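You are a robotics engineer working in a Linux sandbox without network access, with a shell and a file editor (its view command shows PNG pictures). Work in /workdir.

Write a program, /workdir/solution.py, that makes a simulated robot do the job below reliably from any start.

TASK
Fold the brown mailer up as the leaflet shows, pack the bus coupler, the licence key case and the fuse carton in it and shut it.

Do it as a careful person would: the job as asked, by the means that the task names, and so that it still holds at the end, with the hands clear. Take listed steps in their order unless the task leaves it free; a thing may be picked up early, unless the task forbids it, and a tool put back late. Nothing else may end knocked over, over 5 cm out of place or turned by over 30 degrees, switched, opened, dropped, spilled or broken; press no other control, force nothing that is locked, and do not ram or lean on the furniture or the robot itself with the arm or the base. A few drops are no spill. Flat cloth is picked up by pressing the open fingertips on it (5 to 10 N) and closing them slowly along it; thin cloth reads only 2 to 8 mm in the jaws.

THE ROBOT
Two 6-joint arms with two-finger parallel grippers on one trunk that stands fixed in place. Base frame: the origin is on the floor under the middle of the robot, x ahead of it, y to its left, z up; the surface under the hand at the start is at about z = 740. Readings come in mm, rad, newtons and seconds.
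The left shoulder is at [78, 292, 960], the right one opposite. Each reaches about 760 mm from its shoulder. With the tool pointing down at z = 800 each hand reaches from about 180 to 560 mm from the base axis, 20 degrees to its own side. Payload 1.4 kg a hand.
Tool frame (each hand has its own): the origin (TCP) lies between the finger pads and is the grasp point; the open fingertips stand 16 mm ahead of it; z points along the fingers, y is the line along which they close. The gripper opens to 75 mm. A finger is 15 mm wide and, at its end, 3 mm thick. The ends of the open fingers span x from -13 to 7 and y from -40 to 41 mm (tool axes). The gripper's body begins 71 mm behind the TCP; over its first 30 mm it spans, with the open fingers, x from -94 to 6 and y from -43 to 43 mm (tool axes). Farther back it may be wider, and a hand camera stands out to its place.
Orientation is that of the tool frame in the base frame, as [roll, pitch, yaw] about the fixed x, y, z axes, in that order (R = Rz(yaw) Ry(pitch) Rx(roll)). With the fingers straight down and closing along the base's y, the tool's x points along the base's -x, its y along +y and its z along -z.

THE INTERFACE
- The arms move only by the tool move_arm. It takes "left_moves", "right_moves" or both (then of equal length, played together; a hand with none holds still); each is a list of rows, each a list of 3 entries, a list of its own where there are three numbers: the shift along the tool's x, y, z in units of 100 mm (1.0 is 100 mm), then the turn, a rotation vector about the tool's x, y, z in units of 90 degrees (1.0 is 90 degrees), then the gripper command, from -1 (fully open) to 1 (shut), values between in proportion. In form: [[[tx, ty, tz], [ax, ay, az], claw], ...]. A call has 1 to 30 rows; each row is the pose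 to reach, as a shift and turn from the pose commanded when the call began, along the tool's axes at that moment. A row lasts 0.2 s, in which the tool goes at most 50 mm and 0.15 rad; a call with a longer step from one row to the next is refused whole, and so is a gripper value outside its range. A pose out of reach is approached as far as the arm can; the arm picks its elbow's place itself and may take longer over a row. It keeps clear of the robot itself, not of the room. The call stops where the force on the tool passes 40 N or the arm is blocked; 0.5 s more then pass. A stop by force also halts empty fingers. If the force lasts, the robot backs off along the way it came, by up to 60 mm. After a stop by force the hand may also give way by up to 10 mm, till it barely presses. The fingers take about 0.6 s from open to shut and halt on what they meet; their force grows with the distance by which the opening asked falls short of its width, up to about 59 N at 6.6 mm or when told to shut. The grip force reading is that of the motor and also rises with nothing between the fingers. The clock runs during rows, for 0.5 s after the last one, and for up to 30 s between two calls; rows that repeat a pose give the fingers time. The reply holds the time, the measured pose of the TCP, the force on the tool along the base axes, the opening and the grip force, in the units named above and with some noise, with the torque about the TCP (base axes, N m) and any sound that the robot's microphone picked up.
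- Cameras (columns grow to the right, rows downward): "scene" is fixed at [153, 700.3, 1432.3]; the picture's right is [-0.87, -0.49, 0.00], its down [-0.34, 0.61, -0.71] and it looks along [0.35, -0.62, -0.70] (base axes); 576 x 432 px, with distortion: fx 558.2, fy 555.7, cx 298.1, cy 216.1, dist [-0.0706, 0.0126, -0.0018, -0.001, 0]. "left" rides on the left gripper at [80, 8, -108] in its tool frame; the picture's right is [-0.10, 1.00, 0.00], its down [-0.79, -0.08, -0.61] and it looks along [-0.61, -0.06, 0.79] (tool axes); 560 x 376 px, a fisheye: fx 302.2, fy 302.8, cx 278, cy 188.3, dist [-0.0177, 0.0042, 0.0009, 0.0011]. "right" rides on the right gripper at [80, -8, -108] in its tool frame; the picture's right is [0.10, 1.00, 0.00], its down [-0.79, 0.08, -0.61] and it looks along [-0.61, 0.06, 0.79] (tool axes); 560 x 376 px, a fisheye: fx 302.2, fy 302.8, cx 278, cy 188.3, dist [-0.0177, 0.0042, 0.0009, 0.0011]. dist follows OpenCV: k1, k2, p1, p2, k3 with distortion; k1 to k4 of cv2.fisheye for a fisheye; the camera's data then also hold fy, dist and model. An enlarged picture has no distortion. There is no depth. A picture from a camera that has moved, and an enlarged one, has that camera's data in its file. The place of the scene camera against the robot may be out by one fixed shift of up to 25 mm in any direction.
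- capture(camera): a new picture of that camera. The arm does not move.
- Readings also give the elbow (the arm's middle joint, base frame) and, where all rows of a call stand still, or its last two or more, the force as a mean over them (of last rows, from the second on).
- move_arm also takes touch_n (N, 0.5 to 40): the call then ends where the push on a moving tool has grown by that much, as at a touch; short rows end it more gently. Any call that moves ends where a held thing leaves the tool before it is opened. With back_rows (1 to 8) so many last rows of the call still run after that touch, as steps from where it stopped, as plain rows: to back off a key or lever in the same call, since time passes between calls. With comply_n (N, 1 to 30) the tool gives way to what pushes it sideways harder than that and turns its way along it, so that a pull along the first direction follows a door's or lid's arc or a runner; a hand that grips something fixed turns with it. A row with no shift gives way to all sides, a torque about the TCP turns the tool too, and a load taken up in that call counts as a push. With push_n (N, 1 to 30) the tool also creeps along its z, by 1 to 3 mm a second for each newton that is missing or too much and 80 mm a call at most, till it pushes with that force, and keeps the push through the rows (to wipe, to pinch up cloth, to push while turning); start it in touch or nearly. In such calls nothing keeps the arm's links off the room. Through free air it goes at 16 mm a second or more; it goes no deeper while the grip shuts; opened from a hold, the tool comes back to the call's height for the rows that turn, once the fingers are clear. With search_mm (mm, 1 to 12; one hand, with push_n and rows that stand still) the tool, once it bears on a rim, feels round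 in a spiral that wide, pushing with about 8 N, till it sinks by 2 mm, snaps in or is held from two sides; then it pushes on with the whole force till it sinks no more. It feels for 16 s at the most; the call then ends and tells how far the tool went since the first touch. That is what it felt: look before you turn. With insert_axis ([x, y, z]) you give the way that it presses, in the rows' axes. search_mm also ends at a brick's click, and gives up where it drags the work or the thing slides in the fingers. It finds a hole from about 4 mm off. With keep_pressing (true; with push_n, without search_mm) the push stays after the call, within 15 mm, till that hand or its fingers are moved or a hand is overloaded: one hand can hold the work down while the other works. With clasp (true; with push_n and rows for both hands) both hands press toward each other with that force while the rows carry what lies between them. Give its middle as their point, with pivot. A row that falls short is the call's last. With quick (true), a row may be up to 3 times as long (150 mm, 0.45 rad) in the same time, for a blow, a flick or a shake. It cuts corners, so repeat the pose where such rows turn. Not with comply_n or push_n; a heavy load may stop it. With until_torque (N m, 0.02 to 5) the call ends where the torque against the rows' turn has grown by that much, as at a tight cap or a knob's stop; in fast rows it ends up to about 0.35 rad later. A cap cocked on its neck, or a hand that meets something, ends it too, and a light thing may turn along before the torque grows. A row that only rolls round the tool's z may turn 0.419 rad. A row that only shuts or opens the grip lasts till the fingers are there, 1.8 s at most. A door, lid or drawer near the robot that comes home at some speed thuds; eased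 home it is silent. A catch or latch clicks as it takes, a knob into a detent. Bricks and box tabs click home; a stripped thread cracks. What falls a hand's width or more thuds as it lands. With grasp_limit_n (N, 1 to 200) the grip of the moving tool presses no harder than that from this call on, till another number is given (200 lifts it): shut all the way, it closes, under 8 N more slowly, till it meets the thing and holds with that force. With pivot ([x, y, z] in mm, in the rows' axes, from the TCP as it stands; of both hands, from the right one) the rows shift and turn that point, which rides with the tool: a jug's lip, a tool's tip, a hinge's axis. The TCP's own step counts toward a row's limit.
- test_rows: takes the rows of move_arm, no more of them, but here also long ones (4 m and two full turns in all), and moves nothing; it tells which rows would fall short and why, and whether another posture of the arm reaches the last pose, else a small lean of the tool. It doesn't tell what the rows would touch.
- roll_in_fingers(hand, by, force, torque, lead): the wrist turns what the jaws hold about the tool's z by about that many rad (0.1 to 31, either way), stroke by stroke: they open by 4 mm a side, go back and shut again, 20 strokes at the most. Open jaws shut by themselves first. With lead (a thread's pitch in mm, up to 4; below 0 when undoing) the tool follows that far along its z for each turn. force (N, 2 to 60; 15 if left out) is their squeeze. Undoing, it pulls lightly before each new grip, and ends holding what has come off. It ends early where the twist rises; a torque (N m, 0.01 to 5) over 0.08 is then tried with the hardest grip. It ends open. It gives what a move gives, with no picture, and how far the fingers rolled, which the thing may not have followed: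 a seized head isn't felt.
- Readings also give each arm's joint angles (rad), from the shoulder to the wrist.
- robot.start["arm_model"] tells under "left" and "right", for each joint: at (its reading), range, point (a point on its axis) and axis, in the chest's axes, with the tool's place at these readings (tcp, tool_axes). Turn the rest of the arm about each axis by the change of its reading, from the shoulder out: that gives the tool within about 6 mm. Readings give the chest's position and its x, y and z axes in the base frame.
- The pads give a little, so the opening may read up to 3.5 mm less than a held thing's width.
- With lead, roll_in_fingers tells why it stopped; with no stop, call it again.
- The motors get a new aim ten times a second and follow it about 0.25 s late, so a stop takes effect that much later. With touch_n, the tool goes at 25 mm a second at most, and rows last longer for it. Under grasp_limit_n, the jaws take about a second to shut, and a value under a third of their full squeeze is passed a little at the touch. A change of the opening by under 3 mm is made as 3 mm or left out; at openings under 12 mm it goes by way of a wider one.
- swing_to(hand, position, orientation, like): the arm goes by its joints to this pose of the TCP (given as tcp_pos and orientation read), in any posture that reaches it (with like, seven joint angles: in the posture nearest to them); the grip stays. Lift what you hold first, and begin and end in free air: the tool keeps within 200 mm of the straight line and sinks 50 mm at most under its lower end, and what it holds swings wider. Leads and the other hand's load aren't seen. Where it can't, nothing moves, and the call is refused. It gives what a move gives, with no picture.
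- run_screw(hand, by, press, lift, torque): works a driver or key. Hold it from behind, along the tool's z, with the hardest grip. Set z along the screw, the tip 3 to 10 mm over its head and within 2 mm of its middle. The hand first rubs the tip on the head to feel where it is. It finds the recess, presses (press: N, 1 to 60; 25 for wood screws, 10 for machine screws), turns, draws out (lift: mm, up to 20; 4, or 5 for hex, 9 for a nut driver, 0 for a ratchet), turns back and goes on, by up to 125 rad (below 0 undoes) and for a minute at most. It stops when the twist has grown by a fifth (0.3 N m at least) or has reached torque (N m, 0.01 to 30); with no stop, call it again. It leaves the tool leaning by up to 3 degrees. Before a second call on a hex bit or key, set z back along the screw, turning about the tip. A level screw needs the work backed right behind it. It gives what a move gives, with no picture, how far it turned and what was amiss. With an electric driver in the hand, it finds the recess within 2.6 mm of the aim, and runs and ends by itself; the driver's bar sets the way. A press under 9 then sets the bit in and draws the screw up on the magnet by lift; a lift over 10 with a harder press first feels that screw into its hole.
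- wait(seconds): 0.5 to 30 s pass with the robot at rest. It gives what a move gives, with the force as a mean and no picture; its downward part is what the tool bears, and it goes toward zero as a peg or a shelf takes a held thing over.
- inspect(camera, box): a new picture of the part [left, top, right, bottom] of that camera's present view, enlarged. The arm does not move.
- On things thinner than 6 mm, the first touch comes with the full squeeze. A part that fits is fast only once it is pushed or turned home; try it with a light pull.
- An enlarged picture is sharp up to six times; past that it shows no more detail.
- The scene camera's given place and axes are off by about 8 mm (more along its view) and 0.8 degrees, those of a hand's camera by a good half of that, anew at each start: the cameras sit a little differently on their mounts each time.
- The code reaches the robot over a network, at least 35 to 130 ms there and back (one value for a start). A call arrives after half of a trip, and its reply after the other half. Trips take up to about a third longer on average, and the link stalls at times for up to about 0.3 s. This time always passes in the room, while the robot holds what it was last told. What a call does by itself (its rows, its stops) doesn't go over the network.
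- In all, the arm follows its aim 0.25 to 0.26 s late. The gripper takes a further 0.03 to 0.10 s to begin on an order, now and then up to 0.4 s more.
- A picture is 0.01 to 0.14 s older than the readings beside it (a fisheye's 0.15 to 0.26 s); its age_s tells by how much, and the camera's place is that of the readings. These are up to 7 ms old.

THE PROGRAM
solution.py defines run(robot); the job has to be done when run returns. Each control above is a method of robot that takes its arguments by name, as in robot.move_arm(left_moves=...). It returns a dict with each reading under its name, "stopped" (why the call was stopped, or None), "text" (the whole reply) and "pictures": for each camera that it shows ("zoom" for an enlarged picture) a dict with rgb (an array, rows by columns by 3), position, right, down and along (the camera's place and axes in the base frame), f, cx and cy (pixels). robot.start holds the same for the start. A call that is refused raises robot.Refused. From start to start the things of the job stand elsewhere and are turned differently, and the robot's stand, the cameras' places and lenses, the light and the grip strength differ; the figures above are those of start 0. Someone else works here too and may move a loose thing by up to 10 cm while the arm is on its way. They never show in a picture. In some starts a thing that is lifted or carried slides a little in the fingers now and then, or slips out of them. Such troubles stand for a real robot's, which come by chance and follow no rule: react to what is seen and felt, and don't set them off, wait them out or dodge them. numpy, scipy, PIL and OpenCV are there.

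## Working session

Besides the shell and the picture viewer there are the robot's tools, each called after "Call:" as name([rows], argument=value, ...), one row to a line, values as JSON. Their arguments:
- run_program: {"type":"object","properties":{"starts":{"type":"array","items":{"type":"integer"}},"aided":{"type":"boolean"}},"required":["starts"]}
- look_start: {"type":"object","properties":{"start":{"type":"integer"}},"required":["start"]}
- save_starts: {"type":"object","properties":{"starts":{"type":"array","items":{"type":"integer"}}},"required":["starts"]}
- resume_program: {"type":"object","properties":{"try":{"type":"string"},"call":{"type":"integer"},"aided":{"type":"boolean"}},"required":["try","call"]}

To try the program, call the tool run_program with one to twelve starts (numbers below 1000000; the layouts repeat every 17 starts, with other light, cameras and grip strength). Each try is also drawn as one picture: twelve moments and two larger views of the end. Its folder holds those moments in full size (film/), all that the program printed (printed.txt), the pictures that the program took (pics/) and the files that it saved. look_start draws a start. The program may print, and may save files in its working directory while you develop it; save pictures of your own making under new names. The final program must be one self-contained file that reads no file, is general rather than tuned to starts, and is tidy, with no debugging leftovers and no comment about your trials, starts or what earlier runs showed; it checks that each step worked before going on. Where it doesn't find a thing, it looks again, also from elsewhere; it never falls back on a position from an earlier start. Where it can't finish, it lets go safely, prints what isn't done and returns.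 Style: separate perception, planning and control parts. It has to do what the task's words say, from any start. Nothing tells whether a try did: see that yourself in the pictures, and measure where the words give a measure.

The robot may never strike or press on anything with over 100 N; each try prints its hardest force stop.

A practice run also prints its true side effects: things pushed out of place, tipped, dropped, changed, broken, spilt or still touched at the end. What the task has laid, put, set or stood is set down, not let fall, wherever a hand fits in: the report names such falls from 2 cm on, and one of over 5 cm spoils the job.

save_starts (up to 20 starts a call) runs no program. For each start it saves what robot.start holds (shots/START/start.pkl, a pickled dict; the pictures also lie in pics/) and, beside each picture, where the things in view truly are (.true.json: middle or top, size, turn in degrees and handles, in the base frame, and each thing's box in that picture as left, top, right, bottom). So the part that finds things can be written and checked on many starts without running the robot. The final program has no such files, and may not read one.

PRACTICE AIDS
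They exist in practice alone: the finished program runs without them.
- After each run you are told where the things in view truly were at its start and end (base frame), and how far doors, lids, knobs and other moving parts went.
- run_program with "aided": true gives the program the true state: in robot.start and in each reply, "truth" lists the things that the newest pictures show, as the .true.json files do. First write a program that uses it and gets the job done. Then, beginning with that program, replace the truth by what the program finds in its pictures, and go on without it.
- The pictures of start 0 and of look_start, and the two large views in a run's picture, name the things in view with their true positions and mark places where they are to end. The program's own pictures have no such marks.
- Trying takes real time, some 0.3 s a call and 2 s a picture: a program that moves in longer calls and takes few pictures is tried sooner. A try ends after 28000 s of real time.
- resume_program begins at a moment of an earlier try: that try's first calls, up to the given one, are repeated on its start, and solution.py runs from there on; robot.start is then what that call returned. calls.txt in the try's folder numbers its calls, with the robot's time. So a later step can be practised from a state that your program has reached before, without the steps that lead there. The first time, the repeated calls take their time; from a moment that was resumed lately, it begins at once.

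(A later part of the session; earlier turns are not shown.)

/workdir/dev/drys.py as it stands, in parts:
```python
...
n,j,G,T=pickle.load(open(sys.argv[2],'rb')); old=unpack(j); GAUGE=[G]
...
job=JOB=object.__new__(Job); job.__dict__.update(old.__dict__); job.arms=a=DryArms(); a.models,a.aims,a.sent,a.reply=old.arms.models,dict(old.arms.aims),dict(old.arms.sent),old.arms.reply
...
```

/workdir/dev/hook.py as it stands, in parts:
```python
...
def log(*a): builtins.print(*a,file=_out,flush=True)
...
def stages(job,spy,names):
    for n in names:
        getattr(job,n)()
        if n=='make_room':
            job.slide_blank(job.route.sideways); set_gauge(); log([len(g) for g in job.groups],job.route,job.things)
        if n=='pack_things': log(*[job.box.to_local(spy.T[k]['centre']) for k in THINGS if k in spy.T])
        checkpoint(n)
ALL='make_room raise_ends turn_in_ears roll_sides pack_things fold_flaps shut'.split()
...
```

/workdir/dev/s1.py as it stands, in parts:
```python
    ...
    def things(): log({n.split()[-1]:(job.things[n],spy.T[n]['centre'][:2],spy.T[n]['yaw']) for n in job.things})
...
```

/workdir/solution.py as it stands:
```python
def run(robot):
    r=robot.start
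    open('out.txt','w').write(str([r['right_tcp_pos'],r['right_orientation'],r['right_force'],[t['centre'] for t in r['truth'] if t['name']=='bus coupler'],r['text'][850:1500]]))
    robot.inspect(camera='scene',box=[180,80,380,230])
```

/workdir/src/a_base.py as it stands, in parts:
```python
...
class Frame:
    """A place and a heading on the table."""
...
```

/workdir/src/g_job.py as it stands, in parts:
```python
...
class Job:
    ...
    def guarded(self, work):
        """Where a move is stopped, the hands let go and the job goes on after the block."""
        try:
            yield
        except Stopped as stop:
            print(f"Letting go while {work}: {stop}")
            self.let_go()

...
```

```bash
cd /workdir && sed -n 312,436p src/g_job.py; cat dev/s2.py dev/hook.py dev/s4.py dev/s5.py dev/build.py
```

```text
        """The front wall is too short to be dragged up; tipping the blank by its lid lets the fingertips under it."""
        arms, work = self.arms, self.box.turned(-90)
        along = -20 if work.x > 372 else 22
        wall = Flap("right", work, BASE_X, WALL, 2 * EAR_Y, along)
        before_lid, hold = work.pose(-20, 10, 185, tool_axes(-25)), work.pose(along - 5, 24, CARD, tool_axes(-10))
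        arms.swing(right=wall.at(WALL + 60, 80, 50))
        arms.move(left=[*round_lid(work), before_lid], right=wall.at(WALL + 18, 8, 62))
        arms.move(step=14, left=work.pose(-20, 150, 185, tool_axes(-25)))
        arms.move(step=15, right=wall.at(WALL - 24, 7, 62))
        arms.move(step=14, left=before_lid)
        arms.move(left=[work.pose(-45, 10, 100, tool_axes(-10)), raised(hold, 15)])
        arms.move(step=10, left=[hold, pressing(hold, 25)])
        arms.move(step=10, right=wall.around(52, 12, 62, 4))
        self.crease(wall, ((55, 90, 140), (62, 45, 55)), 20, 150, 54)
        arms.move(right=[wall.at(70, 60, 40), wall.at(130, 130, 20)])
        self.go_home("right")
        arms.move(step=15, left=[arms.tip("left"), raised(hold, 12)])
        arms.move(left=[work.pose(-45, 10, 100, tool_axes(-10)), *reversed(round_lid(work))])
        self.go_home("left")

    def grip_front(self, hand, along):
        arms, box = self.arms, self.box
        arms.move(**{hand: [front_grip(hand, box, 14, along, 110, 60), front_grip(hand, box, 14, along, 46, 60)]})
        arms.move(step=4, rest=2, squeeze=200, **{hand: front_grip(hand, box, 2, along, 46, 0)})
        if arms.opening(hand) < 0.8:
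            raise Stopped("the jaws missed the front wall")
        self.holder = hand

    def slide_mailer(self, along):
        """The hand that holds the front wall slides the mailer to its place and holds it down there."""
        hand, goal = self.holder, self.route.ahead
        self.arms.move(turn=4, **{hand: [front_grip(hand, frame, 2, along, 46, 0, 2) for frame in way(self.box, goal)]})
        self.arms.move(step=10, **{hand: front_grip(hand, goal, 2, along, 46, 0, 15)})
        self.box = goal
        self.observe(OTHER[hand])

    def hold_front(self, hand, along=40):
        if self.holder == hand and self.box.near(self.route.ahead, 20, 7):
            return
        self.leave_front()
        self.arms.swing(**{hand: front_grip(hand, self.box, 20, along + 100, 160, 60)})
        self.grip_front(hand, along)
        if self.box.near(self.route.ahead, 16, 6):
            self.arms.move(step=10, **{hand: front_grip(hand, self.box, 2, along, 46, 0, 15)})
        else:
            self.slide_mailer(along)

    def leave_front(self):
        hand, self.holder = self.holder, None
        if hand:
            tip = self.arms.tip(hand)
            along, box = SIDE[hand] * self.box.to_local(tip.p)[1], self.box
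            self.arms.move(step=10, **{hand: tip._replace(gap=0.0)})
            self.arms.move(step=3, rest=2, **{hand: shifted(tip, -8 * box.R[:, 0])._replace(gap=45.0)})
            self.arms.move(**{hand: [front_grip(hand, box, 10, along, 115, 45),
                                     front_grip(hand, box, 20, along + 100, 160, 45)]})
            self.go_home(hand)

    def centre_mailer(self, hand):
        """Leaves the mailer free and in its place."""
        if not self.box.near(self.route.ahead, 28, 10):
            self.hold_front(hand)
        self.leave_front()

    def turn_ahead(self):
        """The left hand reaches round the lid for the standing front wall and turns the mailer by it."""
        for _ in range(3):
            if self.box.near(self.route.ahead, 120, 45):
                return
            with self.guarded("turning the mailer"):
                self.arms.move(left=round_lid(self.box.turned(-90)))
                self.grip_front("left", 0)
                self.slide_mailer(0)
            if self.holder is None:
                self.observe("right")
        raise Failure("the mailer could not be turned to face ahead")

    def fold_ears(self, hand):
        self.hold_front(OTHER[hand])
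        for end, wall in ((1, "back"), (-1, "front")):
            if not self.is_folded(f"{hand} {wall} ear"):
                self.fold_ear(hand, end)
        self.go_home(hand)

    def fold_ear(self, hand, end):
        arms, ear = self.arms, Ear(hand, self.box, end, 75 if end > 0 else 88)
        start = shifted(ear.behind(0), (24 if end > 0 else -16) * self.box.R[:, 0])
        outside = shifted(start, 50 * SIDE[hand] * self.box.R[:, 1])
        arms.swing(**{hand: raised(outside, 70)})
        arms.move(**{hand: [outside, start]})
        arms.move(step=10, **{hand: [ear.behind(a) for a in range(0, 151, 10)]})
        arms.wait(6)
        arms.move(step=8, **{hand: [ear.behind(a, ramp(a, 85, 145)) for a in range(140, 59, -10)]})
        arms.move(**{hand: backed_off(ear.behind(60, 0), 70)})

    def fold_side(self, hand):
        self.hold_front(OTHER[hand])
        self.straighten_back(hand)
        outer, top, inner = (self.angles[f"{hand} {part}"] for part in ("outer", "top", "inner"))
        if top + inner > 150 and self.is_folded(f"{hand} outer"):
            self.come_from_side(hand, wall_pinch(hand, self.box, 36, 50, out=78))
        else:
            if top + inner < 45:
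                self.raise_side(hand)
            else:
                self.come_from_side(hand, behind_side(hand, self.box, outer - 8))
                self.arms.move(step=8, **{hand: [behind_side(hand, self.box, a) for a in np.linspace(outer, 90, 4)]})
            self.arms.insist(hand, roll_path(hand, self.box), step=7, turn=4.5)
        self.lock_side(hand)
        self.go_home(hand)

    def come_from_side(self, hand, pose):
        before = backed_off(pose, 80)
        self.arms.swing(**{hand: raised(shifted(before, 80 * SIDE[hand] * self.box.R[:, 1]), 40)})
        self.arms.move(step=20, **{hand: [before, pose]})

    def straighten_back(self, hand):
        """The side wall's top only gets over the ears when the back wall is nearly upright.

        A crease sticks where it is left, within some degrees, so a nudge will do.
        """
        for top in (92, 94, 96) if self.is_folded(f"{OTHER[hand]} outer") else (98, 102, 108):
            if self.angles["back"] > 81:
                return
            path = [behind_back(hand, self.box, a) for a in (52, 75, 86, top, 88, 82, 72, 52)]
def script(job,spy): stages(job,spy,ALL)

# ---------------- dev harness
import pickle,base64,builtins,traceback
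np.set_printoptions(suppress=True,precision=1,linewidth=220)
_out=open('out.txt','w')
def log(*a): builtins.print(*a,file=_out,flush=True)
SHORT={'front wall':'F','back wall':'B','lid':'L','tuck flap':'T'}
SKIP=[]
class Spy:
    def __init__(s,robot,n=0): s.r=robot; s.n=n; s.start=robot.start; s.T={}; s.scene=None; s.take(robot.start); s.L=[]
    def take(s,r):
        for t in r.get('truth',[]): s.T[t['name']]=t
        s.fresh={t['name'] for t in r.get('truth',[])}
    def __getattr__(s,k):
        f=getattr(s.r,k)
        if not callable(f) or k=='Refused': return f
        def g(**a):
            r=f(**a); s.n+=1; s.take(r); s.reply=r
            if k=='move_arm': s.L.append((s.n,{k:v for k,v in r.items() if k!='pictures'}))
            return r
        return g
    def angles(s,skip=SKIP):
        return ' '.join('%s=%.0f'%(SHORT.get(n[13:],''.join(w[0] for w in n.split()[2:])),t['now']) for n,t in sorted(s.T.items()) if 'now' in t and abs(t['now'])>1.5 and n in s.fresh and not any(k in n for k in skip))
    def frame(s):
        t=s.T['brown mailer']; return Frame(t['centre'][0],t['centre'][1],t['yaw']+90)
    def zoom(s,p,half):
        if s.scene is None: s.scene=s.capture(camera='scene')['pictures']['scene']
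        c=s.scene; d=np.asarray(p)-c['position']; z=d@c['along']; x,y=d@c['right']/z,d@c['down']/z
        k=1+c['dist'][0]*(x*x+y*y); u,v=c['cx']+c['f']*x*k,c['cy']+c['fy']*y*k; w=half*c['f']/z
        H,W=c['rgb'].shape[:2]; u=np.clip(u,w,W-w); v=np.clip(v,w*.75,H-w*.75)
        s.inspect(camera='scene',box=[int(u-w),int(v-w*.75),int(u+w),int(v+w*.75)])
VERBOSE=[False]; ZOOM=[None]; GAUGE=[None]; HZ=[None]
_play=Arms._play
WANT={}
def AIM(self,h,rows): return WANT[h].p
_move,_swing=Arms.move,Arms.swing
def spy_move(self,*a,**k):
    WANT.update({h:(k[h] if isinstance(k[h],Pose) else k[h][-1]) for h in HANDS if h in k}); return _move(self,*a,**k)
def spy_swing(self,*a,**k):
    WANT.update({h:k[h] for h in HANDS if h in k}); return _swing(self,*a,**k)
Arms.move,Arms.swing=spy_move,spy_swing
def spy_play(self,rows,rest,**o):
    try: _play(self,rows,rest,**o)
    finally:
        r=self.robot
        if r.L: r.L[-1][1]['cmd']={h:inverse(h,*self.sent[h])[0] for h in HANDS}
        if VERBOSE[0] and JOB.box:
            f=JOB.box; m=r.T.get('brown mailer')
            s=' '.join('%s %s d%s F%s'%(h[0],np.round(f.to_local(self.tip(h).p)).astype(int),np.round(f.R.T@(self.tip(h).p-AIM(self,h,rows))).astype(int),np.round(f.R.T@self.push(h),1))+(' g%.0f/%.0f'%(rows[h][-1].gap,self.opening(h)) if self.opening(h)>1 else '') for h in rows)
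            snd=[l for l in self.reply['text'].split('\n') if any(w in l for w in ('sound','click','hear','thud','stopped','short'))]
            log(r.n,s,'|',r.angles(),'|',m and '%s %.0f'%(np.round(f.to_local(m['centre'])).astype(int),wrap(m['yaw']+90-f.yaw))+(' tilt %s'%m['tilt'] if m['tilt'] else ''),*snd)
        if ZOOM[0] and JOB.box and min(self.tip(h).p[2] for h in rows)<TABLE_Z+ZOOM[0][2]: r.zoom(JOB.box.to_world(ZOOM[0][0]),ZOOM[0][1])
        if HZ[0]:
            h,w=HZ[0]; r.inspect(camera=h,box=[max(0,278-w),max(0,164-int(w*.75)),min(560,278+w),min(376,164+int(w*.75))]) if w else r.capture(camera=h)
Arms._play=spy_play
_look=Arms.look
LOOKS=[]; TAG=['']
def spy_look(self,hand):
    r=self.robot; v=_look(self,hand)
    LOOKS.append(dict(tag=TAG[0],n=r.n,hand=hand,pic={**r.reply['pictures'][hand],'rgb':cv2.imencode('.png',r.reply['pictures'][hand]['rgb'])[1]},tip=self.read_tip(hand),errors=self.models[hand].errors,gap=self.opening(hand),
        other=tuple(self.tip(OTHER[hand])),T={k:dict(t) for k,t in r.T.items()},fresh=set(r.fresh),gauge=GAUGE[0],box=JOB.box and (JOB.box.x,JOB.box.y,JOB.box.yaw)))
    return v
Arms.look=spy_look
def true_box():
    """truth in the calibrated gauge"""
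    t=JOB.arms.robot.frame(); g=GAUGE[0]
    return Frame(t.x+g[0],t.y+g[1],t.yaw+g[2])
def set_gauge():
    t=JOB.arms.robot.frame(); b=JOB.box; GAUGE[0]=(b.x-t.x,b.y-t.y,wrap(b.yaw-t.yaw)); log('gauge',np.array(GAUGE[0]))
def checkpoint(name):
    a=JOB.arms; r=a.robot; a.robot=None; rep=a.reply; a.reply={k:v for k,v in rep.items() if k not in('pictures','truth')}; a.heard=''
    pickle.dump((r.n,pack(JOB),GAUGE[0],r.T),open('cp_%s.pkl'%name,'wb')); a.robot=r; a.reply=rep
    log('==',name,r.n,'t=%.0f'%rep['time'])
def pack(o):
    if isinstance(o,tuple) and hasattr(o,'_fields'): return ('@t',type(o).__name__,[pack(v) for v in o])
    if isinstance(o,(list,tuple)): return ('@l',isinstance(o,list),[pack(v) for v in o])
    if isinstance(o,dict): return {k:pack(v) for k,v in o.items() if not callable(v)}
    if hasattr(o,'__dict__') and type(o).__name__ in globals(): return None if type(o).__name__=='View' else ('@o',type(o).__name__,pack(o.__dict__))
    return o
def unpack(o):
    if isinstance(o,dict): return {k:unpack(v) for k,v in o.items()}
    if isinstance(o,tuple):
        if o[0]=='@t': return globals()[o[1]](*map(unpack,o[2]))
        if o[0]=='@l': return (list if o[1] else tuple)(map(unpack,o[2]))
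        x=object.__new__(globals()[o[1]]); x.__dict__=unpack(o[2]); return x
    return o
def run(robot):
    global JOB
    spy=Spy(robot); JOB=Job(spy)
    if STATE:
        n,j,GAUGE[0],T=pickle.loads(base64.b64decode(STATE)); old=unpack(j); JOB.arms.__dict__.update({k:v for k,v in old.arms.__dict__.items() if k!='robot'})
        JOB.__dict__.update({k:v for k,v in old.__dict__.items() if k!='arms'}); spy.n=n; spy.T={**T,**spy.T}
    try: script(JOB,spy)
    except Exception: log('FAIL',spy.n,traceback.format_exc().strip().split('\n')[-1],[(f.name,f.lineno) for f in traceback.extract_tb(__import__('sys').exc_info()[2])][-5:])
    pickle.dump(spy.L,open('log.pkl','wb')); pickle.dump(LOOKS,open('looks.pkl','wb'))
def short(n): return {'front':'F','back':'B','lid':'L','tuck':'T'}.get(n,''.join(w[0] for w in n.split()))
def true_angles(spy): return {n[13:].replace('wall top','top').replace('lid wing','wing').replace(' wall','').replace(' flap',''):t['now'] for n,t in spy.T.items() if 'now' in t}
_observe=Job.observe
def spy_observe(self,hand,creases=()):
    r=self.arms.robot; TAG[0]='obs'; v=_observe(self,hand,creases); TAG[0]=''; b=self.box; A=true_angles(r)
    t=true_box() if GAUGE[0] and r.T else b
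    log('obs',r.n,hand[0],'%.0f,%.0f,%.0f'%(b.x,b.y,b.yaw),'e%.0f,%.0f,%.0f'%(b.x-t.x,b.y-t.y,wrap(b.yaw-t.yaw)),' '.join('%s%.0f/%.0f'%(short(c),self.angles[c],A.get(c,-99)) for c in dict.fromkeys(['back','front','lid',*creases])))
    return v
Job.observe=spy_observe
def print(*a): log('>>',JOB.arms.robot.n,*a)
_letgo=Job.let_go
def spy_letgo(self):
    import sys; log('let_go',self.arms.robot.n,str(sys.exc_info()[1])[:90]); _letgo(self)
Job.let_go=spy_letgo
def stages(job,spy,names):
    for n in names:
        getattr(job,n)()
        if n=='make_room':
            job.slide_blank(job.route.sideways); set_gauge(); log([len(g) for g in job.groups],job.route,job.things)
        if n=='pack_things': log(*[job.box.to_local(spy.T[k]['centre']) for k in THINGS if k in spy.T])
        checkpoint(n)
ALL='make_room raise_ends turn_in_ears roll_sides pack_things fold_flaps shut'.split()
Frame.__repr__=lambda s:'(%.1f, %.1f, %.1f deg)'%(s.x,s.y,s.yaw)
LAY={0:(322,86),1:(427,135),2:(455,53),3:(353,80),4:(416,20),5:(418,130),6:(346,41),9:(403,153),10:(407,117),14:(437,-77),15:(450,-11),16:(294,-49)}
def once(obj,name,fault,nth=1):
    """the nth call of a method runs fault(original,*args) instead"""
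    orig=getattr(obj,name); c=[0]
    def f(*a,**k):
        c[0]+=1
        if c[0]==nth: log('FAULT',name,JOB.arms.robot.n); return fault(orig,*a,**k)
        return orig(*a,**k)
    setattr(obj,name,f)
def drop_at(job,place):
    def f(orig,name,floor):
        hand,_,lean=job.load; a=job.arms
        if place:
            a.swing(**{hand:over_box(hand,job.box,lean,-10,250,105)}); a.move(**{hand:over_box(hand,job.box,lean,*place)})
        a.move(rest=3,**{hand:a.aims[hand]._replace(gap=THINGS[name].width+5)})
        try: a.move(rest=3,**{hand:a.aims[hand]._replace(gap=0.)})
        finally: raise Slipped('left the tool (fault)')
    return f
def script(job,spy):
    c=spy.T['brown mailer']['centre']; L=min(LAY,key=lambda k:np.hypot(LAY[k][0]-c[0],LAY[k][1]-c[1])); log('layout',L)
    G=globals()
    def shift_thing(orig,name,*a):
        p=job.things[name]; job.things[name]=Frame(p.x-50,p.y+np.sign(p.y)*70,p.yaw+25); return orig(name,*a)
    def shift_box(orig,*a):
        p=job.box; job.box=Frame(p.x+30,p.y-70,p.yaw+10); return orig(*a)
    def abort_draw(orig,hand):
        cp=G['closing_path']; G['closing_path']=lambda *a:cp(*a)[:9]
        orig(hand); G['closing_path']=cp; raise Stopped('fault')
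    def underfold(orig,hand):
        bw=G['behind_wing']; G['behind_wing']=lambda h,b,a,s=1.:bw(h,b,min(a,143),s); orig(hand); G['behind_wing']=bw
    def weak(orig,hand):
        wp=G['wall_pinch']; G['wall_pinch']=lambda h,b,up,gap,down=0.,out=85.:wp(h,b,max(up,28),gap,0,out); orig(hand); G['wall_pinch']=wp
    def notilt(orig,hand):
        t=G['tilted']; G['tilted']=lambda p,*a:p; orig(hand); G['tilted']=t
    def strong(orig,hand):
        wp=G['wall_pinch']; G['wall_pinch']=lambda h,b,up,gap,down=0.,out=85.:wp(h,b,up,gap,down*3,out); orig(hand); G['wall_pinch']=wp
    def abort_roll(orig,hand):
        job.arms.move(**{hand:backed_off(wall_pinch(hand,job.box,40,60),30)}); raise Stopped('fault')
    if L==0: once(job,'draw_lid',abort_draw); once(job,'lock_side',weak,2)
    if L==1: once(job,'lock_side',weak,1)
    if L==2: once(job,'lock_side',abort_roll,2)
    if L==3: once(job,'lock_side',abort_roll,1); once(job,'fold_ears',shift_box,1)
    if L==4: once(job,'raise_front',shift_box)
    if L==5: once(job,'put_in',drop_at(job,(-10,95,105)),3)
    if L==6: once(job,'fold_side',shift_box,1); once(job,'put_in',drop_at(job,(-10,95,105)),1)
    if L==9: once(job,'put_in',shift_box,1)
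    if L==10: once(job,'fold_lid_flaps',shift_box); once(job,'lock_side',weak,1)
    if L==14: once(job,'shut_lid',shift_box)
    if L==15: once(job,'lock_side',weak,2)
    if L==16: once(job,'lock_side',strong,1); once(job,'put_in',drop_at(job,(-10,110,105)),2)
    stages(job,spy,ALL)
def script(job,spy):
    _tow=job.tow
    def tow(name,goal):
        log('tow',name,job.things[name],goal,'reach',np.linalg.norm((goal.origin-shoulder(nearer_hand(goal)))[:2]))
        rpc=Arms.ROWS_PER_CALL; Arms.ROWS_PER_CALL=2; n=len(spy.L)
        try: _tow(name,goal)
        finally:
            Arms.ROWS_PER_CALL=rpc
            for k,r in spy.L[n:]:
                if r['right_tcp_pos'][2]<790: log(k,vec(*r['right_tcp_pos']),vec(*r['right_force']),np.array2string(vec(*r['right_joint angles']),precision=2),[vec(*t['centre']) for t in r['truth'] if t['name']==name],r['stopped'])
    job.tow=tow
    job.learn_arms(); job.look_round(); log(job.arms.models['right'].errors); job.clear_way()
"""build.py script.py [RUN[_startS] checkpoint]"""
import sys,glob,base64,pickle
src=''.join(open(f).read() for f in sorted(glob.glob('/workdir/src/[a-h]_*.py')))
state=None
if len(sys.argv)>2:
    f=sorted(glob.glob('/workdir/runs/%s*/cp_%s.pkl'%(sys.argv[2].zfill(3),sys.argv[3])))[0]; b=open(f,'rb').read(); state=base64.b64encode(b).decode()
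    print('resume',f.split('/')[3],pickle.loads(b)[0])
out=src+open('/workdir/dev/hook.py').read()+'\nSTATE=%r\n'%state+open(sys.argv[1]).read()
compile(out,'s','exec'); open('/workdir/solution.py','w').write(out)
if len(sys.argv)>2:
    import subprocess; sys.stdout.flush(); subprocess.run(['python3','/workdir/dev/drys.py',sys.argv[1],f])
```

```bash
cd /workdir && diff -r bak/src_087 src | grep -v '^Only' | head -330 | cut -c1-170 | grep -v g_job | head -120; cat src/f_control.py
```

```text
diff -r bak/src_087/a_base.py src/a_base.py
7c7
< from contextlib import suppress
---
> from contextlib import contextmanager, suppress
diff -r bak/src_087/d_vision.py src/d_vision.py
17,18c17,20
<         self._sort_colours(picture["rgb"])
<         self.hidden = self._robot_parts(Pose(*model.true_tip(*tip), gap))
---
>         self.height, self.width = picture["rgb"].shape[:2]
>         gripper = silhouette(self, gripper_corners(Pose(*model.true_tip(*tip), gap)))
>         self._sort_colours(picture["rgb"], gripper)
>         self.hidden = self._robot_parts(gripper)
21,22c23,24
<     def _sort_colours(self, rgb):
<         """The gripper's grey body at the lower rim of the picture tells what is neutral."""
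---
>     def _sort_colours(self, rgb, gripper):
>         """The gripper's dark grey body in the lower part of the picture tells what is neutral."""
24,25c26,27
<         self.height, self.width = smooth.shape[:2]
<         body = smooth[-32:-6, self.width // 2 - 50:self.width // 2 + 50].reshape(-1, 3)
---
>         body = smooth[-100:-4][gripper[-100:-4] > 0]
>         body = body[body.sum(axis=1) <= np.percentile(body.sum(axis=1), 80)]
41c43
<     def _robot_parts(self, hand):
---
>     def _robot_parts(self, gripper):
43,44c45
<         gripper = cv2.dilate(silhouette(self, gripper_corners(hand)), np.ones((21, 21)))
<         grey = (self.tints["grey"] > 0.5) & ((self.light < 0.72) | (gripper > 0))
---
>         grey = (self.tints["grey"] > 0.5) & ((self.light < 0.72) | (cv2.dilate(gripper, np.ones((21, 21))) > 0))
67c68
<     mask = np.zeros(view.card.shape, np.uint8)
---
>     mask = np.zeros((view.height, view.width), np.uint8)
128a130,136
> 
> 
> def bare_share(name, view, place):
>     """The share of a thing's top where the picture shows bare table instead."""
>     pixels = view.project(place.origin + 0.8 * (thing_rim(name, place) - place.origin) + vec(0, 0, THING_HEIGHT))
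>     shown = view.shows(pixels) & (view.sample(view.hidden, pixels, 0) == 0)
>     return view.sample(view.table, pixels)[shown].sum() / max(shown.sum(), 1)
diff -r bak/src_087/e_plan.py src/e_plan.py
138c138
<         poses = [item_grip(frame, lean, up, MAX_GAP) for up in (4, 60, CARRY_HEIGHT)]
---
>         poses = [before_grip(frame, lean), *(item_grip(frame, lean, up, MAX_GAP) for up in (4, 60, CARRY_HEIGHT))]
269a270,274
> 
> 
> def before_grip(frame, lean):
>     """The pose from which the camera sees a thing whole before it is gripped."""
>     return backed_off(item_grip(frame, lean, 35, MAX_GAP), 75)
13a14,22
>     @contextmanager
>     def guarded(self, work):
>         """Where a move is stopped, the hands let go and the job goes on after the block."""
>         try:
>             yield
>         except Stopped as stop:
>             print(f"Letting go while {work}: {stop}")
>             self.let_go()
> 
37d45
<         """Views of the blank and a touch on it tell how the arms truly lie; the blank has to lie still meanwhile."""
39,50c47,48
<             self.find_blank()
<             self.groups, self.frames, self.touches, sightings = [], [], [], []
<             for hand in HANDS:
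<                 sightings += [sight_blank(self.look_from(hand, pose), self.box)
<                               for pose in calibration_poses(hand, self.box) if self.arms.models[hand].reaches(pose)]
<                 self.go_home(hand)
<             if all(sum(seen.hand == hand for seen in sightings if seen) >= 4 for hand in HANDS):
<                 self.note_sightings(sightings, self.box)
<                 self.feel_blank()
<                 self.look_at_blank(self.box)
<                 before, after = self.frames
<                 if before.near(after, 8, 3) and all_agree(self.groups[0], self.arms.models, before):
---
>             with self.guarded("measuring the blank"):
>                 if self.measure_arms():
54a53,68
>     def measure_arms(self):
>         """Views of the blank and a touch on it tell how the arms truly lie; tells whether the blank lay still."""
>         self.find_blank()
>         self.groups, self.frames, self.touches, sightings = [], [], [], []
>         for hand in HANDS:
>             sightings += [sight_blank(self.look_from(hand, pose), self.box)
>                           for pose in calibration_poses(hand, self.box) if self.arms.models[hand].reaches(pose)]
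>             self.go_home(hand)
>         if any(sum(seen.hand == hand for seen in sightings if seen) < 4 for hand in HANDS):
>             return False
>         self.note_sightings(sightings, self.box)
>         self.feel_blank()
>         self.look_at_blank(self.box)
>         before, after = self.frames
>         return before.near(after, 8, 3) and all_agree(self.groups[0], self.arms.models, before)
> 
114a129,133
>     def make_sure_of(self, name, hand):
>         """A look from close by, whether a thing still lies where it was seen."""
>         if bare_share(name, self.arms.look(hand), self.things[name]) > 0.18:
>             raise Stopped(f"the {name} no longer lies where it was seen")
> 
145,146c164
<         """The fingertips press on a thing and draw it over the table."""
<         arms, hand, up = self.arms, nearer_hand(self.things[name]), THING_HEIGHT - 5
---
>         hand = nearer_hand(self.things[name])
148,155c166,168
<             start = self.things[name]
<             pull = (goal.origin - start.origin) / max(np.linalg.norm(goal.origin - start.origin), 1)
<             arms.move(**{hand: tow_pose(hand, start, 45)})
<             arms.move(step=8, **{hand: [tow_pose(hand, start, THING_HEIGHT), tow_pose(hand, start, up, 3.5)]})
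<             arms.move(step=10, **{hand: [tow_pose(hand, place, up, 3.5, pull) for place in way(start, goal, count=5)]})

# ======================================================================================
# Control
# ======================================================================================

class Stopped(Failure):
    """A move could not be made as it was planned."""


class Slipped(Stopped):
    """The jaws closed in on what they held."""


class Arms:
    """Moves the fingertips along paths that are given in true coordinates."""
    ROWS_PER_CALL = 30

    def __init__(self, robot):
        self.robot = robot
        self.reply = robot.start
        self.models = {hand: ArmModel(hand) for hand in HANDS}
        self.sent = {hand: self.read_tip(hand) for hand in HANDS}
        self.aims = {hand: self.tip(hand) for hand in HANDS}
        self.heard = ""

    def adopt(self, models):
        self.models = models
        self.aims = {hand: Pose(*models[hand].true_tip(*self.sent[hand]), self.aims[hand].gap) for hand in HANDS}

    def read_tip(self, hand):
        R = Rotation.from_euler("xyz", self.reply[hand + "_orientation"]).as_matrix()
        return vec(*self.reply[hand + "_tcp_pos"]) + TCP_TO_TIP * R[:, 2], R

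    def opening(self, hand):
        return float(np.clip(self.reply[hand + "_gripper_width"], 0, MAX_GAP))

    def grip_force(self, hand):
        return self.reply[hand + "_grip_force"]

    def tip(self, hand):
        """Where the fingertips are."""
        return Pose(*self.models[hand].true_tip(*self.read_tip(hand)), self.opening(hand))

    def push(self, hand):
        """The force that the fingertips exert, judged by how far the joints have yielded."""
        q = inverse(hand, *self.read_tip(hand))[0]
        return np.linalg.lstsq(give(hand, q), inverse(hand, *self.sent[hand])[0] - q, rcond=None)[0]

    def look(self, hand):
        picture = self.robot.capture(camera=hand)["pictures"][hand]
        return View(picture, self.models[hand], self.read_tip(hand), self.opening(hand))

    def wait(self, seconds):
        self.reply = self.robot.wait(seconds=seconds)

    def move(self, step=30.0, turn=7.0, rest=0, squeeze=None, **paths):
        """Straight through the poses given for each hand, by step mm and turn degrees a row."""
        paths = {hand: [self.models[hand].eased(pose) for pose in ([path] if isinstance(path, Pose) else path)]
                 for hand, path in paths.items()}
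        options = {"grasp_limit_n": squeeze} if squeeze else {}
        self._play({hand: self._subdivide(hand, path, step, turn) for hand, path in paths.items()}, rest, **options)
        self.aims.update({hand: path[-1] for hand, path in paths.items()})

    def swing(self, rest=0, **goals):
        """To a pose by the joints: for long ways through free air."""
        rows, goals = {}, {hand: self.models[hand].eased(goal) for hand, goal in goals.items()}
        for hand, goal in goals.items():
            start, end = inverse(hand, *self.sent[hand])[0], self._joints(hand, goal)
            fine = [forward(hand, q) for q in np.linspace(start, end, 21)]
            longest = max(max(np.linalg.norm(a[0] - b[0]) / 38, np.linalg.norm(to_rotvec(a[1].T @ b[1])) / 0.135)
                          for a, b in zip(fine, fine[1:]))
            count = max(1, int(np.ceil(20 * longest)))
            rows[hand] = [Pose(*forward(hand, q), goal.gap) for q in np.linspace(start, end, count + 1)[1:]]
        self._play(rows, rest)
        self.aims.update(goals)

    def insist(self, hand, path, **options):
        """A move in which the jaws are meant to close in on what they hold; the other hand keeps its hold."""
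        hold = self.aims[OTHER[hand]]
        try:
            self.move(**options, **{hand: path})
        except Slipped:
            self.move(**options, **{hand: path if isinstance(path, Pose) else path[-1], OTHER[hand]: hold})

    def follow(self, hand, path, limit=25.0):
        """Along a path against a load: each pose is commanded beyond itself by what the fingertips lagged so far."""
        lead = np.zeros(3)
        for pose in path:
            self.insist(hand, shifted(pose, lead), step=10)
            lead = lead + pose.p - self.tip(hand).p
            lead = lead * limit / max(limit, np.linalg.norm(lead))

    def _joints(self, hand, pose):
        q, margin = self.models[hand].joints_for(pose)
        if margin < 0.015:
            raise Stopped(f"the {hand} hand does not reach {np.round(pose.p)}")
        return q

    def _subdivide(self, hand, path, step, turn):
        rows, start = [], self.aims[hand]
        for end in path:
            w = to_rotvec(start.R.T @ end.R)
            first, last = (forward(hand, self._joints(hand, pose)) for pose in (start, end))
            count = int(np.ceil(max(np.linalg.norm(last[0] - first[0]) / step,
                                    np.degrees(np.linalg.norm(to_rotvec(first[1].T @ last[1]))) / turn, 1)))
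            for t in np.arange(1, count + 1) / count:
                pose = Pose(start.p + t * (end.p - start.p), start.R @ from_rotvec(t * w),
                            start.gap + t * (end.gap - start.gap), start.force + t * (end.force - start.force))
                rows.append(Pose(*forward(hand, self._joints(hand, pose)), pose.gap))
            start = end
        return rows

    def _play(self, rows, rest, **options):
        count = max(len(path) for path in rows.values()) + rest
        rows = {hand: path + path[-1:] * (count - len(path)) for hand, path in rows.items()}
        for first in range(0, count, self.ROWS_PER_CALL):
            part = {hand: path[first:first + self.ROWS_PER_CALL] for hand, path in rows.items()}
            moves = {hand + "_moves": [self._row(hand, pose) for pose in path] for hand, path in part.items()}
            try:
                self.reply = self.robot.move_arm(**moves, **options)
            except self.robot.Refused as refusal:
                raise Stopped(f"a move was refused: {refusal}") from refusal
            self.heard += self.reply["text"]
            self.sent.update({hand: path[-1][:2] for hand, path in part.items()})
            if self.reply["stopped"] or "out of reach" in self.reply["text"]:
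                self.sent = {hand: self.read_tip(hand) for hand in HANDS}
                self.adopt(self.models)
                reason = self.reply["stopped"] or "a pose was out of reach"
                raise (Slipped if "left the tool" in reason else Stopped)(reason)

    def _row(self, hand, pose):
        p, R = self.sent[hand]
        shift = R.T @ (pose.p - TCP_TO_TIP * pose.R[:, 2] - p + TCP_TO_TIP * R[:, 2])
        claw = float(np.clip(1 - 2 * pose.gap / MAX_GAP, -1, 1))
        return [(shift / 100).tolist(), (to_rotvec(R.T @ pose.R) / (np.pi / 2)).tolist(), claw]
```

```bash
cd /workdir
cat > dev/s6.py <<'E'
def once(obj,name,fault,nth=1):
    orig=getattr(obj,name); c=[0]
    def f(*a,**k):
        c[0]+=1
        if c[0]==nth: log('FAULT',name,JOB.arms.robot.n); return fault(orig,*a,**k)
        return orig(*a,**k)
    setattr(obj,name,f)
def script(job,spy):
    G=globals(); bs=G['bare_share']
    def bare(name,view,place):
        v=bs(name,view,place); log('bare',spy.n,name,'%.2f'%v); return v
    G['bare_share']=bare
    mv=job.arms.move
    def move(**k):
        mv(**k)
        if k.get('step')==8 and TOW[0]:
            h=[h for h in HANDS if h in k][0]; log('tow tip',spy.n,'%.1f'%(job.arms.tip(h).p[2]-TABLE_Z))
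    job.arms.move=move
    TOW=[0]; dt=job.draw_thing
    def draw(*a):
        TOW[0]=1
        try: dt(*a)
        finally: TOW[0]=0
    job.draw_thing=draw
    c=spy.T['brown mailer']['centre']; k=int(abs(c[0])+abs(c[1]))%4; log('kind',k)
    def moved(p,d): 
        u=np.array([p.x-78,p.y-np.sign(p.y)*292]); u=np.array([-u[1],u[0]])/np.linalg.norm(u)*np.sign(p.y)
        return Frame(p.x+d*u[0],p.y+d*u[1],p.yaw)
    def shift_take(d):
        def f(orig,name,grip):
            job.things[name]=moved(job.things[name],d); return orig(name,grip._replace(place=moved(grip.place,d)))
        return f
    def shift_tow(d):
        def f(orig,name,hand,goal):
            job.things[name]=moved(job.things[name],d); return orig(name,hand,goal)
        return f
    if k==0: once(job,'take',shift_take(35),2); once(job,'draw_thing',shift_tow(60))
    if k==1: once(job,'take',shift_take(20),1)
    stages(job,spy,ALL)
E
grep -n "Grip = \|class Grip" -A4 src/*.py | head; cd dev && python3 build.py s6.py && wc -l ../solution.py; grep -n "class Room" -A45 ../src/e_plan.py
```

```text
src/e_plan.py:132:Grip = namedtuple("Grip", "hand place lean")
src/e_plan.py-133-
src/e_plan.py-134-
src/e_plan.py-135-def choose_grip(model, place, in_the_way):
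src/e_plan.py-136-    """The most upright grip on a thing that the arm reaches with the hand clear; None if there is none."""
2162 ../solution.py
```

Call:
run_program(starts=[112,113,114,115,116,117,118,119,123,125], aided=true)

```text
start 112: the program ran to its end; ended at 1037 s after 499 calls; force stops 0; side effects: none; picture: runs/092_start112/film.png
truly, at the start (base frame, mm): brown mailer middle [407.0, 117.0, 741.0], turned -96.0 degrees; bus coupler middle [555.0, -187.0, 748.0], turned 165.0 degrees; brown mailer inside top [411.0, 117.0, 743.0], turned -96.0 degrees; licence key case middle [351.0, -192.0, 748.0], turned -108.0 degrees; fuse carton middle [566.0, 302.0, 748.0], turned -129.0 degrees; earplugs middle [302.0, -460.0, 762.0], turned -90.0 degrees; folded blue t-shirt middle [495.0, -412.0, 771.0], turned -89.0 degrees; folded blue t-shirt middle [498.0, -408.0, 750.0], turned -91.0 degrees; brown mailer front wall middle [321.0, 126.0, 741.0], turned to 0.0 degrees (shut 90.0, open 0.0); brown mailer left front ear middle [333.0, 233.0, 741.0], turned to -0.0 degrees (shut 90.0, open 0.0); brown mailer left outer wall middle [419.0, 240.0, 741.0], turned to -0.0 degrees (shut 90.0, open 0.0); brown mailer right front ear middle [312.0, 18.0, 741.0], turned to -0.0 degrees (shut 90.0, open 0.0); brown mailer left wall top middle [423.0, 279.0, 741.0], turned to -0.0 degrees (shut 90.0, open 0.0); brown mailer right outer wall middle [395.0, -6.0, 741.0], turned to -0.0 degrees (shut 90.0, open 0.0); brown mailer left inner wall middle [427.0, 317.0, 741.0], turned to -0.0 degrees (shut 90.0, open 0.0); brown mailer back wall middle [494.0, 108.0, 741.0], turned to -0.0 degrees (shut 90.0, open 0.0)
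truly, at the end (base frame, mm): brown mailer middle [409.0, -1.0, 741.0], turned -87.0 degrees; brown mailer inside top [413.0, -1.0, 743.0], turned -87.0 degrees; licence key case middle [414.0, 1.0, 767.0], turned -88.0 degrees; fuse carton middle [414.0, -4.0, 783.0], turned 93.0 degrees; earplugs middle [302.0, -460.0, 762.0], turned -90.0 degrees; folded blue t-shirt middle [495.0, -412.0, 771.0], turned -89.0 degrees; brown mailer left wall top middle [405.0, 84.0, 813.0], turned to 89.9 degrees (shut 90.0, open 0.0); brown mailer right wall top middle [414.0, -86.0, 813.0], turned to 89.3 degrees (shut 90.0, open 0.0); folded blue t-shirt middle [498.0, -408.0, 750.0], turned -91.0 degrees; brown mailer left outer wall middle [405.0, 87.0, 777.0], turned to 89.6 degrees (shut 90.0, open 0.0); brown mailer left inner wall middle [405.0, 80.0, 778.0], turned to 89.5 degrees (shut 90.0, open 0.0); brown mailer left lid wing middle [408.0, 76.0, 784.0], turned to 90.4 degrees (shut 90.0, open 0.0); brown mailer right outer wall middle [414.0, -89.0, 777.0], turned to 89.6 degrees (shut 90.0, open 0.0); brown mailer right inner wall middle [414.0, -82.0, 778.0], turned to 90.1 degrees (shut 90.0, open 0.0); brown mailer right lid wing middle [416.0, -77.0, 784.0], turned to 90.8 degrees (shut 90.0, open 0.0); brown mailer lid middle [410.0, -1.0, 810.0], turned to 91.6 degrees (shut 90.0, open 0.0)
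truly, parts that move: brown mailer front wall turns from 90 (shut) to 0 (open) degrees: 0 at the start, -0.1 to 140.3 on the way, 89.3 at the end; brown mailer left front ear turns from 90 (shut) to 0 (open) degrees: -0 at the start, -10.8 to 153.2 on the way, 89.5 at the end; brown mailer left outer wall turns from 90 (shut) to 0 (open) degrees: -0 at the start, -0 to 90.3 on the way, 89.6 at the end; brown mailer right front ear turns from 90 (shut) to 0 (open) degrees: -0 at the start, -10.8 to 150.7 on the way, 89.5 at the end; brown mailer left wall top turns from 90 (shut) to 0 (open) degrees: -0 at the start, -0 to 93 on the way, 89.9 at the end; brown mailer right outer wall turns from 90 (shut) to 0 (open) degrees: -0 at the start, -0 to 90.3 on the way, 89.6 at the end; brown mailer left inner wall turns from 90 (shut) to 0 (open) degrees: -0 at the start, -0 to 111.4 on the way, 89.5 at the end; brown mailer back wall turns from 90 (shut) to 0 (open) degrees: -0 at the start, -0 to 145.1 on the way, 91.1 at the end

start 113: the program ran to its end; ended at 957 s after 450 calls; force stops 0; side effects: none; picture: runs/092_start113/film.png
truly, at the start (base frame, mm): brown mailer middle [321.0, -25.0, 741.0], turned -61.0 degrees; bus coupler middle [292.0, -301.0, 748.0], turned 17.0 degrees; brown mailer inside top [324.0, -23.0, 743.0], turned -61.0 degrees; licence key case middle [429.0, -309.0, 748.0], turned -86.0 degrees; fuse carton middle [584.0, 208.0, 748.0], turned -153.0 degrees; brown mailer left back ear middle [342.0, 111.0, 741.0], turned to 0.0 degrees (shut 90.0, open 0.0); brown mailer right inner wall middle [419.0, -200.0, 741.0], turned to -0.0 degrees (shut 90.0, open 0.0); brown mailer left outer wall middle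 [260.0, 84.0, 741.0], turned to -0.0 degrees (shut 90.0, open 0.0); brown mailer right wall top middle [400.0, -166.0, 741.0], turned to -0.0 degrees (shut 90.0, open 0.0); brown mailer right front ear middle [299.0, -160.0, 741.0], turned to -0.0 degrees (shut 90.0, open 0.0); brown mailer left wall top middle [241.0, 117.0, 741.0], turned to -0.0 degrees (shut 90.0, open 0.0); brown mailer right outer wall middle [381.0, -133.0, 741.0], turned to -0.0 degrees (shut 90.0, open 0.0); brown mailer back wall middle [397.0, 18.0, 741.0], turned to -0.0 degrees (shut 90.0, open 0.0); brown mailer left lid wing middle [420.0, 149.0, 741.0], turned to 0.0 degrees (shut 90.0, open 0.0); brown mailer left inner wall middle [222.0, 151.0, 741.0], turned to -0.0 degrees (shut 90.0, open 0.0); brown mailer left front ear middle [193.0, 28.0, 741.0], turned to -0.0 degrees (shut 90.0, open 0.0)
truly, at the end (base frame, mm): brown mailer middle [394.0, 0.0, 741.0], turned -87.0 degrees; bus coupler middle [402.0, -1.0, 751.0], turned 90.0 degrees; brown mailer inside top [398.0, 0.0, 743.0], turned -87.0 degrees; licence key case middle [397.0, 1.0, 767.0], turned 92.0 degrees; fuse carton middle [396.0, -4.0, 783.0], turned 91.0 degrees; folded blue t-shirt middle [395.0, -512.0, 771.0], turned -89.0 degrees; earplugs middle [202.0, -560.0, 762.0], turned -90.0 degrees; folded blue t-shirt middle [398.0, -508.0, 750.0], turned -91.0 degrees; brown mailer left wall top middle [390.0, 85.0, 813.0], turned to 88.7 degrees (shut 90.0, open 0.0); brown mailer right wall top middle [398.0, -85.0, 813.0], turned to 89.5 degrees (shut 90.0, open 0.0); brown mailer left outer wall middle [390.0, 88.0, 777.0], turned to 89.6 degrees (shut 90.0, open 0.0); brown mailer right outer wall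 middle [399.0, -89.0, 777.0], turned to 89.6 degrees (shut 90.0, open 0.0); brown mailer left inner wall middle [390.0, 81.0, 778.0], turned to 90.7 degrees (shut 90.0, open 0.0); brown mailer left lid wing middle [393.0, 77.0, 784.0], turned to 90.6 degrees (shut 90.0, open 0.0); brown mailer right inner wall middle [398.0, -81.0, 778.0], turned to 89.9 degrees (shut 90.0, open 0.0); brown mailer right lid wing middle [400.0, -76.0, 784.0], turned to 92.9 degrees (shut 90.0, open 0.0)
truly, parts that move: brown mailer left back ear turns from 90 (shut) to 0 (open) degrees: 0 at the start, -27.3 to 149 on the way, 89.5 at the end; brown mailer right inner wall turns from 90 (shut) to 0 (open) degrees: -0 at the start, -0 to 112 on the way, 89.9 at the end; brown mailer left outer wall turns from 90 (shut) to 0 (open) degrees: -0 at the start, -0 to 90.3 on the way, 89.6 at the end; brown mailer right wall top turns from 90 (shut) to 0 (open) degrees: -0 at the start, -0 to 98 on the way, 89.5 at the end; brown mailer right front ear turns from 90 (shut) to 0 (open) degrees: -0 at the start, -9.6 to 151.5 on the way, 89.5 at the end; brown mailer left wall top turns from 90 (shut) to 0 (open) degrees: -0 at the start, -0 to 96.5 on the way, 88.7 at the end; brown mailer right outer wall turns from 90 (shut) to 0 (open) degrees: -0 at the start, -0 to 90.1 on the way, 89.6 at the end; brown mailer back wall turns from 90 (shut) to 0 (open) degrees: -0 at the start, -0 to 146.4 on the way, 91.1 at the end

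start 114: the program ran to its end; ended at 1081 s after 520 calls; force stops 0; side effects: none; picture: runs/092_start114/film.png
truly, at the start (base frame, mm): brown mailer middle [506.0, 98.0, 741.0], turned 62.0 degrees; bus coupler middle [301.0, -159.0, 748.0], turned -120.0 degrees; brown mailer inside top [502.0, 100.0, 743.0], turned 62.0 degrees; licence key case middle [451.0, -189.0, 748.0], turned 101.0 degrees; fuse carton middle [546.0, 451.0, 748.0], turned 115.0 degrees; brown mailer lid middle [353.0, 178.0, 741.0], turned to -0.0 degrees (shut 90.0, open 0.0); brown mailer tuck flap middle [280.0, 216.0, 741.0], turned to -0.0 degrees (shut 90.0, open 0.0); brown mailer right lid wing middle [401.0, 269.0, 741.0], turned to 0.0 degrees (shut 90.0, open 0.0); brown mailer back wall middle [428.0, 138.0, 741.0], turned to -0.0 degrees (shut 90.0, open 0.0); brown mailer left lid wing middle [306.0, 86.0, 741.0], turned to 0.0 degrees (shut 90.0, open 0.0); brown mailer right back ear middle [479.0, 233.0, 741.0], turned to 0.0 degrees (shut 90.0, open 0.0); brown mailer left back ear middle [380.0, 42.0, 741.0], turned to 0.0 degrees (shut 90.0, open 0.0); brown mailer left inner wall middle [413.0, -80.0, 741.0], turned to -0.0 degrees (shut 90.0, open 0.0); brown mailer left wall top middle [430.0, -46.0, 741.0], turned to -0.0 degrees (shut 90.0, open 0.0); brown mailer right outer wall middle [563.0, 208.0, 741.0], turned to -0.0 degrees (shut 90.0, open 0.0); brown mailer left outer wall middle [448.0, -12.0, 741.0], turned to -0.0 degrees (shut 90.0, open 0.0)
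truly, at the end (base frame, mm): brown mailer middle [381.0, 8.0, 741.0], turned -88.0 degrees; brown mailer inside top [385.0, 8.0, 743.0], turned -88.0 degrees; licence key case middle [383.0, 7.0, 767.0], turned -88.0 degrees; fuse carton middle [382.0, 2.0, 783.0], turned 93.0 degrees; earplugs middle [302.0, -460.0, 762.0], turned -90.0 degrees; brown mailer left wall top middle [379.0, 93.0, 813.0], turned to 89.4 degrees (shut 90.0, open 0.0); brown mailer right wall top middle [384.0, -78.0, 813.0], turned to 89.7 degrees (shut 90.0, open 0.0); folded blue t-shirt middle [496.0, -412.0, 771.0], turned -89.0 degrees; brown mailer left outer wall middle [379.0, 96.0, 777.0], turned to 89.6 degrees (shut 90.0, open 0.0); brown mailer right outer wall middle [384.0, -81.0, 777.0], turned to 89.6 degrees (shut 90.0, open 0.0); brown mailer left inner wall middle [379.0, 89.0, 778.0], turned to 90.1 degrees (shut 90.0, open 0.0); brown mailer left lid wing middle [381.0, 84.0, 784.0], turned to 90.7 degrees (shut 90.0, open 0.0); folded blue t-shirt middle [498.0, -408.0, 750.0], turned -91.0 degrees; brown mailer right inner wall middle [384.0, -74.0, 778.0], turned to 89.7 degrees (shut 90.0, open 0.0); brown mailer right lid wing middle [386.0, -69.0, 784.0], turned to 90.7 degrees (shut 90.0, open 0.0); brown mailer lid middle [382.0, 8.0, 810.0], turned to 91.6 degrees (shut 90.0, open 0.0)
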